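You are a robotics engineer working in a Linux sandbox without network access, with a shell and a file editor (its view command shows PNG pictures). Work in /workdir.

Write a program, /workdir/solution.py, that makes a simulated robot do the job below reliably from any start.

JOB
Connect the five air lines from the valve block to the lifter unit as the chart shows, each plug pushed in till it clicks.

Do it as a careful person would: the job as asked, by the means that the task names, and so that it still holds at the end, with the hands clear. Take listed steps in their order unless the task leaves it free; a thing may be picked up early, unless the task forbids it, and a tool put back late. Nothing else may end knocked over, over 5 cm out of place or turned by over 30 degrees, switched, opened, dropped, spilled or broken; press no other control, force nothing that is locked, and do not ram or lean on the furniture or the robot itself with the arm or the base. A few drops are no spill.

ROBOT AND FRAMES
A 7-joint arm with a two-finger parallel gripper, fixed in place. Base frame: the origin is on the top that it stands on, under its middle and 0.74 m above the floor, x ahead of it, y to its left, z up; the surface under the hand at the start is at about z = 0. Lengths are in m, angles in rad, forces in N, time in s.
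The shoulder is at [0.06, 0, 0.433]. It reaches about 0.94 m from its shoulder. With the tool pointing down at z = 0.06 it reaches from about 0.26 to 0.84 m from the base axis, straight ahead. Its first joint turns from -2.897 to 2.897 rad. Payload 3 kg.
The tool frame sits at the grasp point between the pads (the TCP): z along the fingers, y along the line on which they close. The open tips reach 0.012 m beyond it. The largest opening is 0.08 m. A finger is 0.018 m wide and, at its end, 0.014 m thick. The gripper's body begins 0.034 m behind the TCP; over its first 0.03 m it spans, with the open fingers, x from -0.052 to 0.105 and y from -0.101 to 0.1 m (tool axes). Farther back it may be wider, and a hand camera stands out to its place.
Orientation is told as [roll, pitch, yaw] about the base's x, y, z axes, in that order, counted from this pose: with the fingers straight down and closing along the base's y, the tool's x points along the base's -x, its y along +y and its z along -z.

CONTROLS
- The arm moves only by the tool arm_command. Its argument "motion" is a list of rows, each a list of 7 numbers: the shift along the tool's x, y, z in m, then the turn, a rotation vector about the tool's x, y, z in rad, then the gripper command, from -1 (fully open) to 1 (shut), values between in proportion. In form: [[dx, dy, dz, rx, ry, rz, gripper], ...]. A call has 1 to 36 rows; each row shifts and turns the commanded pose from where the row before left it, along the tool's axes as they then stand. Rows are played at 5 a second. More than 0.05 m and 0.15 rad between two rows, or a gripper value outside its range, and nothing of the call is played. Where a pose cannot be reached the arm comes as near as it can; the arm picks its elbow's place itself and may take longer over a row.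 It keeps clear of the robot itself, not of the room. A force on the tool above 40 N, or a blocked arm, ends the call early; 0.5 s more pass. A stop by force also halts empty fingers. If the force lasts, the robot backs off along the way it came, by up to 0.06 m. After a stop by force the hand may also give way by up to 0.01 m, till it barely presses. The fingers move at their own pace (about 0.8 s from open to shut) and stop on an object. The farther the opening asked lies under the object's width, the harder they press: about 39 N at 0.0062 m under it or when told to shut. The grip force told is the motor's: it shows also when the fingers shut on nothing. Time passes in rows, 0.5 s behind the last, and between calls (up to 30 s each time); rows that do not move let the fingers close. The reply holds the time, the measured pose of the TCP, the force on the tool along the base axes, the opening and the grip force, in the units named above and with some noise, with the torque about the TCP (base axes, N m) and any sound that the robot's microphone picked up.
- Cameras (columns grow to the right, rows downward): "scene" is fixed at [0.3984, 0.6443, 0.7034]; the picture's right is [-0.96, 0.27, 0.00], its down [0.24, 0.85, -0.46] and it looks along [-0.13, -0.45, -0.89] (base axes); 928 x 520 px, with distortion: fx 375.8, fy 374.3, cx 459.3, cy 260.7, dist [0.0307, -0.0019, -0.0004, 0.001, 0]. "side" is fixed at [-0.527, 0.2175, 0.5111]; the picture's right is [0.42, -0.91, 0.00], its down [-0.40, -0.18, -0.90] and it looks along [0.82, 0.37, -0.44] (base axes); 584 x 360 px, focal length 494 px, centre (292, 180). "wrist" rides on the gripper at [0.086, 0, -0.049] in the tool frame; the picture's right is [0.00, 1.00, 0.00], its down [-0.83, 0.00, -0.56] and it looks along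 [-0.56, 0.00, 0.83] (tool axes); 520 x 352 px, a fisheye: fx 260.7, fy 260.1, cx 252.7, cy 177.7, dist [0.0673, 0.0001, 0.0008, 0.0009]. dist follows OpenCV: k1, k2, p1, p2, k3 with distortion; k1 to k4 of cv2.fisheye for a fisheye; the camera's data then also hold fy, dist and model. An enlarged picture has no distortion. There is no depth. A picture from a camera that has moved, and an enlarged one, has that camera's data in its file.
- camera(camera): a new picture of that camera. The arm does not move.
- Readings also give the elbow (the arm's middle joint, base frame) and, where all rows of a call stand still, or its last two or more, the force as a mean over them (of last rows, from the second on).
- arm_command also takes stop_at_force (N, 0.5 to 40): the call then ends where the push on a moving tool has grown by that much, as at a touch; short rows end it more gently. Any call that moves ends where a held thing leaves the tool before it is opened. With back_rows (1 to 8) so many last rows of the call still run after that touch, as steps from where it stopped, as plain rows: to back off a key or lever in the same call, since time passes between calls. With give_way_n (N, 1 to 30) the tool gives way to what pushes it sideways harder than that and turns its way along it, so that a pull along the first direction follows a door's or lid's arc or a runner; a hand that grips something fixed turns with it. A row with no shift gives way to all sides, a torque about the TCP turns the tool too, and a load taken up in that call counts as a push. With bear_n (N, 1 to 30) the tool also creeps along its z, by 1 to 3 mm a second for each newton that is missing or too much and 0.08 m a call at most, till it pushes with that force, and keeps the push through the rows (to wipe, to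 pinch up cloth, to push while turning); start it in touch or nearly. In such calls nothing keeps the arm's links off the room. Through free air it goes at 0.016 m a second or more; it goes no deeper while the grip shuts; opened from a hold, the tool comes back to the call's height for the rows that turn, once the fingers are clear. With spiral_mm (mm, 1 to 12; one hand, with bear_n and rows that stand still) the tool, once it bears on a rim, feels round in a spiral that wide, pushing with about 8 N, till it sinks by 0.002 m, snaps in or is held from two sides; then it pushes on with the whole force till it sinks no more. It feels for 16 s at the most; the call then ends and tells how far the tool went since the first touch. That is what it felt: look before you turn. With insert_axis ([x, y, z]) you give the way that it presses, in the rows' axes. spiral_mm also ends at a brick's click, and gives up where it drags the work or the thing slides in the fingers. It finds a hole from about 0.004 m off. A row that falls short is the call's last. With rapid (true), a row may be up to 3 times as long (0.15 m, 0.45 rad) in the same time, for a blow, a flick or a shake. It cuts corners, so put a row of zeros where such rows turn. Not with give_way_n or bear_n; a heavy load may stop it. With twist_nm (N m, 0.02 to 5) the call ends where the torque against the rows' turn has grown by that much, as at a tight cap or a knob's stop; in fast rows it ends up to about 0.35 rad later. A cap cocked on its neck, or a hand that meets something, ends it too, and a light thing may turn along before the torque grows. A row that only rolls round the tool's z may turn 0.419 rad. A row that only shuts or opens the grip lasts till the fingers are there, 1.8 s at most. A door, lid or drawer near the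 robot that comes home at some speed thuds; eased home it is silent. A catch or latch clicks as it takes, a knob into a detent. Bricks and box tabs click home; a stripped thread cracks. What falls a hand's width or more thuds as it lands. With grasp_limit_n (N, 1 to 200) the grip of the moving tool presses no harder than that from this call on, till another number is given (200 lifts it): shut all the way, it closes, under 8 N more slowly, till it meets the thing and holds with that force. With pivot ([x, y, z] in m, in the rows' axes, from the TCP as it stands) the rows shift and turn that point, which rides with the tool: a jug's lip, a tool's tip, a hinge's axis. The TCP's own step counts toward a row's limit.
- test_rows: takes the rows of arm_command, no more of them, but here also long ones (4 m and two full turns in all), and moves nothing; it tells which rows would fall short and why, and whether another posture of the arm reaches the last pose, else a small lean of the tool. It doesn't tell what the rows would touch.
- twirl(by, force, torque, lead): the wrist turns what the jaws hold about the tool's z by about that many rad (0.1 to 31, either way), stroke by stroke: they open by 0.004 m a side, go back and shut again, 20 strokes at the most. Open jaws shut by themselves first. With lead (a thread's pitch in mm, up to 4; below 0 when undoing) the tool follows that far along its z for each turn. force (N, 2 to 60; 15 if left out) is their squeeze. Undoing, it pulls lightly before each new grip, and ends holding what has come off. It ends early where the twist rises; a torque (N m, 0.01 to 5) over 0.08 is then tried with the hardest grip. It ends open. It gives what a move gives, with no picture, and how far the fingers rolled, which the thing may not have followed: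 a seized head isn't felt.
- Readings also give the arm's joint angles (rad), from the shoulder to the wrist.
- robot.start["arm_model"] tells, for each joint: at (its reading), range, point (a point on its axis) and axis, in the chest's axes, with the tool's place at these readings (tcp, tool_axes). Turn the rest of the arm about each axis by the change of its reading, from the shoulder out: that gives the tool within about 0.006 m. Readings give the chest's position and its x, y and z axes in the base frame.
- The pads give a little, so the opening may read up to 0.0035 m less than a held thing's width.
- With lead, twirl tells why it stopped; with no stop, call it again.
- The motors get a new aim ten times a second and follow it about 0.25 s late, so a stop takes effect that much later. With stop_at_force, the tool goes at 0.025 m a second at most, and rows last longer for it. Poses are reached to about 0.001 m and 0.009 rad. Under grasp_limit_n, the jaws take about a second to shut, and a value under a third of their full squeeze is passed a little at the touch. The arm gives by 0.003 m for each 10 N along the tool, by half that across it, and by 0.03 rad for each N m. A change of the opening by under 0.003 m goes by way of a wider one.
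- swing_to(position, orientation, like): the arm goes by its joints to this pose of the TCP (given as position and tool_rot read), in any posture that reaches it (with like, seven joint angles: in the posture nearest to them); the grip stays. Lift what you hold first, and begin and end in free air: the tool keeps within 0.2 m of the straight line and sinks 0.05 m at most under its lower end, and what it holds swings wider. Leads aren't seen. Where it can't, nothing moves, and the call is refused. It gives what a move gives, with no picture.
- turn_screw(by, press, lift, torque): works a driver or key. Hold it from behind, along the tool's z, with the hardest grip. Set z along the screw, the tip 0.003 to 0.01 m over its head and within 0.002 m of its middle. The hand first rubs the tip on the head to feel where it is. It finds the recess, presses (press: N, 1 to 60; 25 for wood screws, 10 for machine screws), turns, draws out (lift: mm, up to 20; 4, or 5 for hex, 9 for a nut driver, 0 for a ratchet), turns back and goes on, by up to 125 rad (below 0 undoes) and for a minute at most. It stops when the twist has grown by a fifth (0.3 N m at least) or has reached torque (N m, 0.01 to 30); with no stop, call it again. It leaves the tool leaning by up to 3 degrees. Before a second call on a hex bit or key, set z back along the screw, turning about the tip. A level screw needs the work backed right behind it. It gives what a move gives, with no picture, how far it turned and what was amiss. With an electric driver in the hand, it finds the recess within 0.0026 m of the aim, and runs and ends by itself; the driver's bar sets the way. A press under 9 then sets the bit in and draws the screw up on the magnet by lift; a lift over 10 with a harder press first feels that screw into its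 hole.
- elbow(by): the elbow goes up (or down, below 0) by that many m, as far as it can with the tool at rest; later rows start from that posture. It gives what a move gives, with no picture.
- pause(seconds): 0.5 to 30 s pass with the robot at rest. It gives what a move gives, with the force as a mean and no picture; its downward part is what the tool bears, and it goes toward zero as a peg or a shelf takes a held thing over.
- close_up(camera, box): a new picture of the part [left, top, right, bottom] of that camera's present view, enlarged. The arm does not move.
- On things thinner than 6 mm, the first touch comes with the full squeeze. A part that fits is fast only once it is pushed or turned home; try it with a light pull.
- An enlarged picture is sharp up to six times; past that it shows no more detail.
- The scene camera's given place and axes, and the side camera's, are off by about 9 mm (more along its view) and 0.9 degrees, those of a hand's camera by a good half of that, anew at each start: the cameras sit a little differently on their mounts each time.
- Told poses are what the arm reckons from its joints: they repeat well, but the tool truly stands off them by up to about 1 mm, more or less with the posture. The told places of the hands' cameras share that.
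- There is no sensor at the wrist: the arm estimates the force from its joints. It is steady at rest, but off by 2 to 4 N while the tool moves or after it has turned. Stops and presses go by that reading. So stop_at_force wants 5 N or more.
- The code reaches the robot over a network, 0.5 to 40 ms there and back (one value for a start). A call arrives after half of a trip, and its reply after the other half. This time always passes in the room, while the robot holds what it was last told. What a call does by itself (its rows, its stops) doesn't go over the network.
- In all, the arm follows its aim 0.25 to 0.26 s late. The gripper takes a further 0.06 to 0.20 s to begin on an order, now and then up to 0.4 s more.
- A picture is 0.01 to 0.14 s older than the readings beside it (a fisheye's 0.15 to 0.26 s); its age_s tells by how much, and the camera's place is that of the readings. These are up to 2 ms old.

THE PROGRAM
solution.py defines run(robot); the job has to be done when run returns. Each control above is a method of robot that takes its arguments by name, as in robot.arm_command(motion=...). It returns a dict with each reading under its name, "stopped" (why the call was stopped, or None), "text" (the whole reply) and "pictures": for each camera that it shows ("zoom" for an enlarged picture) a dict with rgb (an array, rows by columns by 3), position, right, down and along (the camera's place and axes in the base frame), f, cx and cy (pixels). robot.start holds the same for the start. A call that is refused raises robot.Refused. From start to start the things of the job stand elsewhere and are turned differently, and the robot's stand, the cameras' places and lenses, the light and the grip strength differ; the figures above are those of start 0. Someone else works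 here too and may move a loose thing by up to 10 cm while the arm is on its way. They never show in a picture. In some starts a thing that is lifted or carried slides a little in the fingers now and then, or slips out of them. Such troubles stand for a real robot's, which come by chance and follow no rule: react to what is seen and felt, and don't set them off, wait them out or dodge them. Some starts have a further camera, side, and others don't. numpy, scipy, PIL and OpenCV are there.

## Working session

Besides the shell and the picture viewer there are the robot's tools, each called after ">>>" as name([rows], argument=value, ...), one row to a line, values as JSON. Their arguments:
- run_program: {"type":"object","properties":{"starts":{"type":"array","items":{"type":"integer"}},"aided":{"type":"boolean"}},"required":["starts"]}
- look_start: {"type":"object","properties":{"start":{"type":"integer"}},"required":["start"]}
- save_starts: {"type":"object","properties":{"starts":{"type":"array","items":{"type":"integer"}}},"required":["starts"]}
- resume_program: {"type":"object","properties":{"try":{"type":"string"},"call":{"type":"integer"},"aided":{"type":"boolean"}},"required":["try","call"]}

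Start 0 reads:
time: 0.0
position: [0.0743, 0.3968, 0.3722]
tool_rot: [0.0, 0.0, 0.002]
ft_force: [0.0, 0.0, 0.0]
moment: [0.0, 0.0, 0.0]
width: 0.08
grip_force: 0.1
joint angles: [1.274, -0.393, 0.26, 2.632, 0.127, 0.897, 1.435]
elbow: [0.0261, -0.0389, 0.7549]
chest position: [-0.0, 0.0001, 0.4331]
chest axes: [[1.0, 0.0002, 0.0], [-0.0002, 1.0, 0.0], [0.0, 0.0, 1.0]]
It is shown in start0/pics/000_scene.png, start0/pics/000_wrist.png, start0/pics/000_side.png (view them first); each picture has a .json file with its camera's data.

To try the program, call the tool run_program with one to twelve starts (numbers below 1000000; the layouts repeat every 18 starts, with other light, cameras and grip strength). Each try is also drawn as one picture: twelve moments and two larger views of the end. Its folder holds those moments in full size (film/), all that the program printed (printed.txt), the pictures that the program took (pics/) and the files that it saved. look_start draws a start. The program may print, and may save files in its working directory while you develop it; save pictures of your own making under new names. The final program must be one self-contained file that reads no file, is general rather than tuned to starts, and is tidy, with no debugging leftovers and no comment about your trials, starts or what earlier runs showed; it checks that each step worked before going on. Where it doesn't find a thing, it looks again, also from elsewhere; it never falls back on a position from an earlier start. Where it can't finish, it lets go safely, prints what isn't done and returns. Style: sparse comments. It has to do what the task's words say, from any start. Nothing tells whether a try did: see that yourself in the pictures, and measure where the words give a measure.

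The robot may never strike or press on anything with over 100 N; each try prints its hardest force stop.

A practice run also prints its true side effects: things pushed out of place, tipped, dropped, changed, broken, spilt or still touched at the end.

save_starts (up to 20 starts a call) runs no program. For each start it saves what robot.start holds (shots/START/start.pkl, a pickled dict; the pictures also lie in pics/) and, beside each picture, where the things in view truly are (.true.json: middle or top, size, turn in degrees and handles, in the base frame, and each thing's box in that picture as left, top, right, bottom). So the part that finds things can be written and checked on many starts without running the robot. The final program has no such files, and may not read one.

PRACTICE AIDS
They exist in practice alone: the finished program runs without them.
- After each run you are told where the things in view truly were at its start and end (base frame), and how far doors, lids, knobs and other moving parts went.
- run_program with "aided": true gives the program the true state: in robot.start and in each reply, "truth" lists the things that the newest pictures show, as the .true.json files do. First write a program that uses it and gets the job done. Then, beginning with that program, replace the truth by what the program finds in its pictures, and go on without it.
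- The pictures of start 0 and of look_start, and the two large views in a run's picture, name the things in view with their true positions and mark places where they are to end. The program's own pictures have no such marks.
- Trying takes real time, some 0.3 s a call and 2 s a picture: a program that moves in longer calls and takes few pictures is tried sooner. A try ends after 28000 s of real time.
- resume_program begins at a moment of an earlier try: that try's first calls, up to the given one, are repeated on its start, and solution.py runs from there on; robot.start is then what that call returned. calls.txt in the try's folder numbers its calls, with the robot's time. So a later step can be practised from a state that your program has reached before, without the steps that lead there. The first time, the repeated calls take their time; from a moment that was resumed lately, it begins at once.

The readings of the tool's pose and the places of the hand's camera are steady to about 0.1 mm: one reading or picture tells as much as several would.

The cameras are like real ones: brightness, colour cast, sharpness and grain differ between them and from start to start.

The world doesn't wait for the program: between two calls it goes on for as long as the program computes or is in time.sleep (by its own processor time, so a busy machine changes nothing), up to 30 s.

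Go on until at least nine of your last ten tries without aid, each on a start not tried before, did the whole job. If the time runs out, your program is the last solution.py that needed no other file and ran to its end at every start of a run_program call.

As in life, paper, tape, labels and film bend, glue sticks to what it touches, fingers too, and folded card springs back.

```bash
cd /workdir; ls -laR . | head -50; for f in start0/pics/*.json; do echo $f; cat $f; echo; done; nproc; free -g; python3 -V
```

```text
.:
total 16
drwxr-xr-x  4 agent agent 4096 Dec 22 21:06 .
drwxr-xr-x 22 root  root  4096 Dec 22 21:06 ..
drwxr-xr-x  2 agent agent 4096 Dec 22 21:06 pics
drwxr-xr-x  3 agent agent 4096 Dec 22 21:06 start0

./pics:
total 8
drwxr-xr-x 2 agent agent 4096 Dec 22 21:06 .
drwxr-xr-x 4 agent agent 4096 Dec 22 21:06 ..

./start0:
total 12
drwxr-xr-x 3 agent agent 4096 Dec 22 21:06 .
drwxr-xr-x 4 agent agent 4096 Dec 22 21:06 ..
drwxr-xr-x 2 agent agent 4096 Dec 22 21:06 pics

./start0/pics:
total 1268
drwxr-xr-x 2 agent agent   4096 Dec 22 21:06 .
drwxr-xr-x 3 agent agent   4096 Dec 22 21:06 ..
-rw-r--r-- 1 agent agent    275 Jan  1  1970 000_scene.json
-rw-r--r-- 1 agent agent 716327 Jan  1  1970 000_scene.png
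-rw-r--r-- 1 agent agent    197 Jan  1  1970 000_side.json
-rw-r--r-- 1 agent agent 264712 Jan  1  1970 000_side.png
-rw-r--r-- 1 agent agent    269 Jan  1  1970 000_wrist.json
-rw-r--r-- 1 agent agent 294070 Jan  1  1970 000_wrist.png
start0/pics/000_scene.json
{"position": [0.3984, 0.6443, 0.7034], "right": [-0.9625, 0.2712, 0.0], "down": [0.2403, 0.8529, -0.4634], "along": [-0.1257, -0.446, -0.8861], "f": 375.8, "cx": 459.3, "cy": 260.7, "fy": 374.3, "dist": [0.0307, -0.0019, -0.0004, 0.001, 0], "model": "radial", "age_s": 0.055}
start0/pics/000_side.json
{"position": [-0.527, 0.2175, 0.5111], "right": [0.416, -0.9094, 0.0], "down": [-0.4004, -0.1832, -0.8978], "along": [0.8165, 0.3735, -0.4403], "f": 494.5, "cx": 292.0, "cy": 180.0, "age_s": 0.074}
start0/pics/000_wrist.json
{"position": [-0.0102, 0.3964, 0.4213], "right": [-0.0006, 1.0, -0.0004], "down": [0.8279, 0.0007, 0.5609], "along": [0.5609, 0.0, -0.8279], "f": 260.7, "cx": 252.7, "cy": 177.7, "fy": 260.1, "dist": [0.0673, 0.0001, 0.0008, 0.0009], "model": "fisheye", "age_s": 0.245}
2
               total        used        free      shared  buff/cache   available
Mem:               3           0           3           0           0           3
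Swap:              0           0           0
Python 3.13.15
```

View /workdir/start0/pics/000_scene.png

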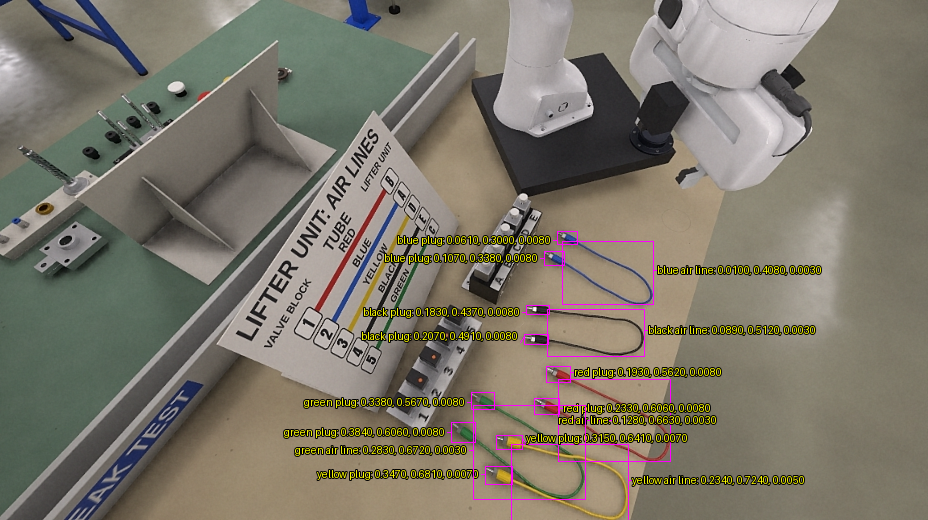

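View /workdir/start0/pics/000_wrist.png

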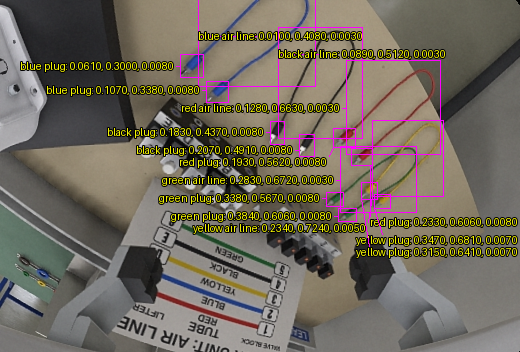

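View /workdir/start0/pics/000_side.png

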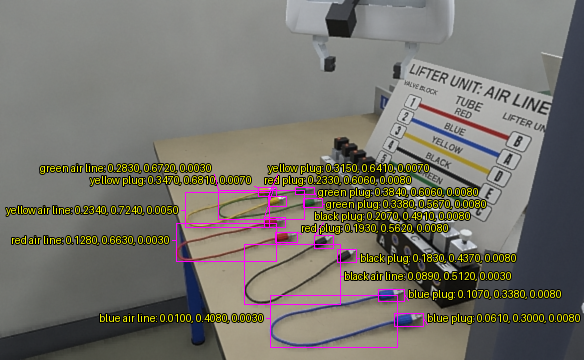

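>>> save_starts(starts=[0,1,2,3,4,5,6,7,8,9,10,11,12,13,14,15,16,17,18,19])

```text
shots/0: start.pkl, pics/000_scene.true.json, pics/000_wrist.true.json, pics/000_side.true.json
shots/1: start.pkl, pics/000_scene.true.json, pics/000_wrist.true.json, pics/000_side.true.json
shots/2: start.pkl, pics/000_scene.true.json, pics/000_wrist.true.json, pics/000_side.true.json
shots/3: start.pkl, pics/000_scene.true.json, pics/000_wrist.true.json, pics/000_side.true.json
shots/4: start.pkl, pics/000_scene.true.json, pics/000_wrist.true.json, pics/000_side.true.json
shots/5: start.pkl, pics/000_scene.true.json, pics/000_wrist.true.json, pics/000_side.true.json
shots/6: start.pkl, pics/000_scene.true.json, pics/000_wrist.true.json, pics/000_side.true.json
shots/7: start.pkl, pics/000_scene.true.json, pics/000_wrist.true.json, pics/000_side.true.json
shots/8: start.pkl, pics/000_scene.true.json, pics/000_wrist.true.json, pics/000_side.true.json
shots/9: start.pkl, pics/000_scene.true.json, pics/000_wrist.true.json, pics/000_side.true.json
shots/10: start.pkl, pics/000_scene.true.json, pics/000_wrist.true.json, pics/000_side.true.json
shots/11: start.pkl, pics/000_scene.true.json, pics/000_wrist.true.json, pics/000_side.true.json
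shots/12: start.pkl, pics/000_scene.true.json, pics/000_wrist.true.json, pics/000_side.true.json
shots/13: start.pkl, pics/000_scene.true.json, pics/000_wrist.true.json, pics/000_side.true.json
shots/14: start.pkl, pics/000_scene.true.json, pics/000_wrist.true.json, pics/000_side.true.json
shots/15: start.pkl, pics/000_scene.true.json, pics/000_wrist.true.json, pics/000_side.true.json
shots/16: start.pkl, pics/000_scene.true.json, pics/000_wrist.true.json, pics/000_side.true.json
shots/17: start.pkl, pics/000_scene.true.json, pics/000_wrist.true.json, pics/000_side.true.json
shots/18: start.pkl, pics/000_scene.true.json, pics/000_wrist.true.json, pics/000_side.true.json
shots/19: start.pkl, pics/000_scene.true.json, pics/000_wrist.true.json, pics/000_side.true.json
```

```bash
cd /workdir; ls shots/0/pics; cat shots/0/pics/000_scene.true.json; python3 -c "
import pickle
d=pickle.load(open('shots/0/start.pkl','rb'))
for k,v in d.items():
    if k=='pictures':
        for c,p in v.items(): print(c,{a:(b if a!='rgb' else b.shape) for a,b in p.items()})
    else: print(k,v)
"; pip list 2>/dev/null; fc-list | head -30
```

```text
000_scene.json
000_scene.png
000_scene.true.json
000_side.json
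000_side.png
000_side.true.json
000_wrist.json
000_wrist.png
000_wrist.true.json
{"time_s": 0.0, "things": [{"name": "red air line", "centre": [0.128, 0.663, 0.003], "corners": [[0.179, 0.575, 0.008], [0.219, 0.619, 0.008], [0.09, 0.731, 0.002], [0.056, 0.7, 0.002]], "top_z": 0.008, "box": [558, 379, 670, 461]}, {"name": "red plug", "centre": [0.233, 0.606, 0.008], "size": [0.014, 0.015, 0.042], "yaw": -133.0, "tilt": 90, "foot_top_z": [0.0, 0.015], "box": [534, 398, 559, 414]}, {"name": "red plug", "centre": [0.193, 0.562, 0.008], "size": [0.014, 0.015, 0.042], "yaw": -133.0, "tilt": 90, "foot_top_z": [0.0, 0.015], "box": [546, 366, 570, 382]}, {"name": "blue air line", "centre": [0.01, 0.408, 0.003], "corners": [[0.095, 0.353, 0.008], [-0.023, 0.481, 0.002], [-0.052, 0.458, 0.002], [0.049, 0.314, 0.008]], "top_z": 0.008, "box": [562, 241, 653, 304]}, {"name": "blue plug", "centre": [0.107, 0.338, 0.008], "size": [0.014, 0.015, 0.042], "yaw": -140.0, "tilt": 90, "foot_top_z": [0.0, 0.015], "box": [544, 251, 564, 265]}, {"name": "blue plug", "centre": [0.061, 0.3, 0.008], "size": [0.014, 0.015, 0.042], "yaw": -140.0, "tilt": 90, "foot_top_z": [0.0, 0.015], "box": [557, 231, 577, 244]}, {"name": "yellow air line", "centre": [0.234, 0.724, 0.005], "corners": [[0.299, 0.651, 0.007], [0.332, 0.693, 0.007], [0.186, 0.783, 0.002], [0.159, 0.74, 0.004]], "top_z": 0.008, "box": [511, 444, 628, 520]}, {"name": "yellow plug", "centre": [0.347, 0.681, 0.007], "size": [0.014, 0.015, 0.042], "yaw": -128.0, "tilt": 90, "foot_top_z": [-0.001, 0.016], "box": [485, 466, 512, 484]}, {"name": "yellow plug", "centre": [0.315, 0.641, 0.007], "size": [0.014, 0.015, 0.042], "yaw": -121.0, "tilt": 90, "foot_top_z": [-0.001, 0.016], "box": [496, 435, 522, 449]}, {"name": "black air line", "centre":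 [0.089, 0.512, 0.003], "corners": [[0.165, 0.445, 0.008], [0.19, 0.499, 0.008], [0.029, 0.56, 0.002], [0.01, 0.52, 0.002]], "top_z": 0.008, "box": [547, 309, 644, 356]}, {"name": "black plug", "centre": [0.207, 0.491, 0.008], "size": [0.014, 0.015, 0.042], "yaw": -114.0, "tilt": 90, "foot_top_z": [0.0, 0.015], "box": [524, 334, 548, 344]}, {"name": "black plug", "centre": [0.183, 0.437, 0.008], "size": [0.014, 0.015, 0.042], "yaw": -114.0, "tilt": 90, "foot_top_z": [0.0, 0.015], "box": [526, 305, 549, 314]}, {"name": "green air line", "centre": [0.283, 0.672, 0.003], "corners": [[0.372, 0.62, 0.008], [0.249, 0.74, 0.002], [0.214, 0.712, 0.002], [0.325, 0.58, 0.008]], "top_z": 0.008, "box": [473, 405, 585, 499]}, {"name": "green plug", "centre": [0.384, 0.606, 0.008], "size": [0.014, 0.015, 0.042], "yaw": -139.0, "tilt": 90, "foot_top_z": [0.0, 0.015], "box": [451, 422, 475, 442]}, {"name": "green plug", "centre": [0.338, 0.567, 0.008], "size": [0.014, 0.015, 0.042], "yaw": -134.0, "tilt": 90, "foot_top_z": [0.0, 0.015], "box": [471, 392, 494, 409]}]}stopped None
text time: 0.0
position: [0.0743, 0.3968, 0.3722]
tool_rot: [0.0, 0.0, 0.002]
ft_force: [0.0, 0.0, 0.0]
moment: [0.0, 0.0, 0.0]
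width: 0.08
grip_force: 0.1
joint angles: [1.274, -0.393, 0.26, 2.632, 0.127, 0.897, 1.435]
elbow: [0.0261, -0.0389, 0.7549]
chest position: [-0.0, 0.0001, 0.4331]
chest axes: [[1.0, 0.0002, 0.0], [-0.0002, 1.0, 0.0], [0.0, 0.0, 1.0]]
time 0.0
position [0.0743, 0.3968, 0.3722]
tool_rot [0.0, 0.0, 0.002]
ft_force [0.0, 0.0, 0.0]
moment [0.0, 0.0, 0.0]
width 0.08
grip_force 0.1
joint angles [1.274, -0.393, 0.26, 2.632, 0.127, 0.897, 1.435]
elbow [0.0261, -0.0389, 0.7549]
chest position [-0.0, 0.0001, 0.4331]
chest axes [[1.0, 0.0002, 0.0], [-0.0002, 1.0, 0.0], [0.0, 0.0, 1.0]]
scene {'position': array([0.3984, 0.6443, 0.7034]), 'right': array([-0.9625,  0.2712,  0.    ]), 'down': array([ 0.2403,  0.8529, -0.4634]), 'along': array([-0.1257, -0.446 , -0.8861]), 'f': 375.8, 'cx': 459.3, 'cy': 260.7, 'fy': 374.3, 'dist': array([ 0.0307, -0.0019, -0.0004,  0.001 ,  0.    ]), 'model': 'radial', 'age_s': 0.055, 'rgb': (520, 928, 3)}
wrist {'position': array([-0.0102,  0.3964,  0.4213]), 'right': array([-6.e-04,  1.e+00, -4.e-04]), 'down': array([8.279e-01, 7.000e-04, 5.609e-01]), 'along': array([ 0.5609,  0.    , -0.8279]), 'f': 260.7, 'cx': 252.7, 'cy': 177.7, 'fy': 260.1, 'dist': array([0.0673, 0.0001, 0.0008, 0.0009]), 'model': 'fisheye', 'age_s': 0.245, 'rgb': (352, 520, 3)}
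side {'position': array([-0.527 ,  0.2175,  0.5111]), 'right': array([ 0.416 , -0.9094,  0.    ]), 'down': array([-0.4004, -0.1832, -0.8978]), 'along': array([ 0.8165,  0.3735, -0.4403]), 'f': 494.5, 'cx': 292.0, 'cy': 180.0, 'age_s': 0.074, 'rgb': (360, 584, 3)}
arm_model {'at': [1.27426, -0.39357, 0.2604, 2.63143, 0.12776, 0.89658, 1.43449], 'range': [[-2.86234, 2.86234], [-1.72788, 1.72788], [-2.86234, 2.86234], [0.10472, 3.03687], [-2.86234, 2.86234], [-0.57596, 3.12414], [-3.64774, 2.07694]], 'point': [[0.06, 0.0, 0.0], [0.06, 0.0, 0.0], [0.0246, -0.1159, 0.2919], [0.0258, -0.0393, 0.3224], [0.0626, 0.3098, 0.1463], [0.0626, 0.3098, 0.1463], [0.0744, 0.3969, 0.0392]], 'axis': [[0.0, 0.0, 1.0], [-0.9563, 0.2923, 0.0], [-0.1121, -0.3667, 0.9235], [-0.9936, 0.055, -0.0987], [0.1049, 0.7735, -0.6251], [-0.9908, 0.135, 0.0007], [-0.0009, -0.0009, -1.0]], 'slides': [False, False, False, False, False, False, False], 'tcp': [0.0743, 0.3969, -0.0608], 'tool_axes': [[-1.0, -0.0009, 0.0009], [-0.0009, 1.0, -0.0009], [-0.0009, -0.0009, -1.0]]}bash: fc-list: command not found
```

```bash
cd /workdir; mkdir -p v; python3 -c "
import pickle,numpy as np,cv2
for g in range(5):
    ims=[]
    for s in range(4*g,4*g+4):
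        d=pickle.load(open(f'shots/{s}/start.pkl','rb'))
        im=d['pictures']['scene']['rgb'][:,:,::-1].copy()
        print(s,d['position'],d['tool_rot'],{k:(p['rgb'].shape,p['f'],p['position']) for k,p in d['pictures'].items()})
        im=cv2.resize(im,(928,520))
        cv2.putText(im,str(s),(10,30),0,1,(0,255,255),2)
        ims.append(im)
    cv2.imwrite(f'v/scenes{g}.png',np.vstack([np.hstack(ims[:2]),np.hstack(ims[2:])]))
"
```

```text
0 [0.0743, 0.3968, 0.3722] [0.0, 0.0, 0.002] {'scene': ((520, 928, 3), 375.8, array([0.3984, 0.6443, 0.7034])), 'wrist': ((352, 520, 3), 260.7, array([-0.0102,  0.3964,  0.4213])), 'side': ((360, 584, 3), 494.5, array([-0.527 ,  0.2175,  0.5111]))}
1 [0.4845, 0.0094, 0.3223] [0.0, 0.0, 0.0] {'scene': ((520, 928, 3), 339.5, array([0.0567, 0.6448, 0.7052])), 'wrist': ((352, 520, 3), 260.7, array([0.3994, 0.0077, 0.3712])), 'side': ((360, 584, 3), 494.5, array([1.1377, 0.7408, 0.6428]))}
2 [0.4746, 0.0282, 0.3217] [-0.002, 0.0, -0.001] {'scene': ((520, 928, 3), 325.3, array([0.0486, 0.6415, 0.7053])), 'wrist': ((352, 520, 3), 260.7, array([0.3902, 0.028 , 0.3708])), 'side': ((360, 584, 3), 488.8, array([1.0275, 0.4949, 0.8159]))}
3 [0.4604, -0.1523, 0.3591] [0.0, 0.0, 0.0] {'scene': ((520, 928, 3), 364.1, array([0.2245, 0.4936, 0.7045])), 'wrist': ((352, 520, 3), 260.7, array([ 0.3755, -0.1524,  0.4075])), 'side': ((360, 584, 3), 377.6, array([-0.0237,  0.5361,  0.7153]))}
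4 [-0.156, 0.3952, 0.2974] [0.0, 0.0, 0.002] {'scene': ((520, 928, 3), 385.6, array([0.3931, 0.6488, 0.7039])), 'wrist': ((352, 520, 3), 260.7, array([-0.2439,  0.3952,  0.3465])), 'side': ((360, 584, 3), 494.5, array([0.2693, 1.2478, 1.1334]))}
5 [0.4882, 0.2739, 0.3182] [0.0, 0.0, -0.002] {'scene': ((520, 928, 3), 322.0, array([0.0514, 0.6436, 0.7037])), 'wrist': ((352, 520, 3), 260.7, array([0.4006, 0.2725, 0.3669])), 'side': ((360, 584, 3), 494.5, array([1.0242, 0.7508, 0.7491]))}
6 [0.2696, -0.4177, 0.3464] [0.0, 0.002, 0.002] {'scene': ((520, 928, 3), 275.6, array([ 0.4079, -0.6434,  0.7071])), 'wrist': ((352, 520, 3), 260.7, array([ 0.186 , -0.4178,  0.3952])), 'side': ((360, 584, 3), 426.2, array([ 1.1054, -0.2854,  0.8029]))}
7 [0.452, 0.3305, 0.3038] [0.0, 0.0, -0.002] {'scene': ((520, 928, 3), 395.2, array([0.2194, 0.6414, 0.5453])), 'wrist': ((352, 520, 3), 260.7, array([0.3674, 0.3307, 0.3526])), 'side': ((360, 584, 3), 468.1, array([-0.2551,  0.4549,  0.3426]))}
8 [0.3228, 0.304, 0.2989] [0.0, 0.0, 0.0] {'scene': ((520, 928, 3), 399.6, array([0.0574, 0.6425, 0.5474])), 'wrist': ((352, 520, 3), 260.7, array([0.2368, 0.3054, 0.3477])), 'side': ((360, 584, 3), 494.5, array([1.1504, 0.6645, 0.7468]))}
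9 [0.476, 0.0939, 0.2959] [0.0, 0.0, 0.002] {'scene': ((520, 928, 3), 275.6, array([0.2204, 0.4979, 0.7021])), 'wrist': ((352, 520, 3), 260.7, array([0.3908, 0.0951, 0.3449])), 'side': ((360, 584, 3), 394.8, array([-0.0558,  0.6526,  0.7101]))}
10 [0.1356, 0.495, 0.3031] [0.0, 0.0, 0.0] {'scene': ((520, 928, 3), 343.9, array([0.3996, 0.65  , 0.7019])), 'wrist': ((352, 520, 3), 260.7, array([0.0519, 0.4946, 0.352 ])), 'side': ((360, 584, 3), 494.5, array([0.5088, 1.0699, 0.773 ]))}
11 [0.3734, 0.3201, 0.3522] [0.002, -0.001, -0.002] {'scene': ((520, 928, 3), 322.1, array([0.4041, 0.6441, 0.7041])), 'wrist': ((352, 520, 3), 260.7, array([0.2852, 0.3199, 0.401 ])), 'side': ((360, 584, 3), 488.6, array([1.0105, 0.6304, 0.7927]))}
12 [0.345, 0.4399, 0.2973] [0.0, 0.0, 0.0] {'scene': ((520, 928, 3), 427.8, array([ 0.2219, -0.4892,  0.7082])), 'wrist': ((352, 520, 3), 260.7, array([0.2586, 0.4413, 0.3462])), 'side': ((360, 584, 3), 463.2, array([0.6857, 0.9187, 0.7986]))}
13 [0.049, 0.4694, 0.3] [0.0, 0.0, 0.0] {'scene': ((520, 928, 3), 275.6, array([0.2172, 0.6423, 0.5449])), 'wrist': ((352, 520, 3), 260.7, array([-0.0377,  0.4679,  0.3488])), 'side': ((360, 584, 3), 494.5, array([0.6091, 1.0135, 0.7272]))}
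14 [0.5548, -0.0462, 0.3873] [0.0, 0.0, -0.002] {'scene': ((520, 928, 3), 329.3, array([0.2225, 0.4925, 0.7047])), 'wrist': ((352, 520, 3), 260.7, array([ 0.4678, -0.0446,  0.4357])), 'side': ((360, 584, 3), 400.1, array([-0.0169,  0.5994,  0.8149]))}
15 [0.317, 0.3723, 0.338] [0.0, 0.0, -0.002] {'scene': ((520, 928, 3), 404.9, array([0.3961, 0.6454, 0.7034])), 'wrist': ((352, 520, 3), 260.7, array([0.2301, 0.3739, 0.3869])), 'side': ((360, 584, 3), 494.5, array([-0.1925,  0.6292,  0.4136]))}
16 [0.458, 0.16, 0.3178] [0.0, 0.0, -0.002] {'scene': ((520, 928, 3), 275.6, array([0.0606, 0.6519, 0.5478])), 'wrist': ((352, 520, 3), 260.7, array([0.3714, 0.1585, 0.3667])), 'side': ((360, 584, 3), 494.5, array([-0.1834,  0.493 ,  0.3961]))}
17 [0.4896, 0.0418, 0.3276] [0.0, 0.0, 0.0] {'scene': ((520, 928, 3), 324.4, array([0.4032, 0.496 , 0.703 ])), 'wrist': ((352, 520, 3), 260.7, array([0.4045, 0.0405, 0.3767])), 'side': ((360, 584, 3), 494.5, array([1.1438, 0.6937, 0.7609]))}
18 [0.1647, 0.5026, 0.358] [0.0, 0.0, 0.0] {'scene': ((520, 928, 3), 275.6, array([0.0547, 0.6463, 0.5433])), 'wrist': ((352, 520, 3), 260.7, array([0.0781, 0.5027, 0.405 ])), 'side': ((360, 584, 3), 494.5, array([-0.5206,  0.1902,  0.4958]))}
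19 [0.5053, -0.0104, 0.4016] [0.0, -0.002, 0.0] {'scene': ((520, 928, 3), 387.9, array([0.2259, 0.4944, 0.7048])), 'wrist': ((352, 520, 3), 260.7, array([ 0.4209, -0.0103,  0.4504])), 'side': ((360, 584, 3), 480.3, array([-0.2487,  0.4601,  0.4399]))}
```

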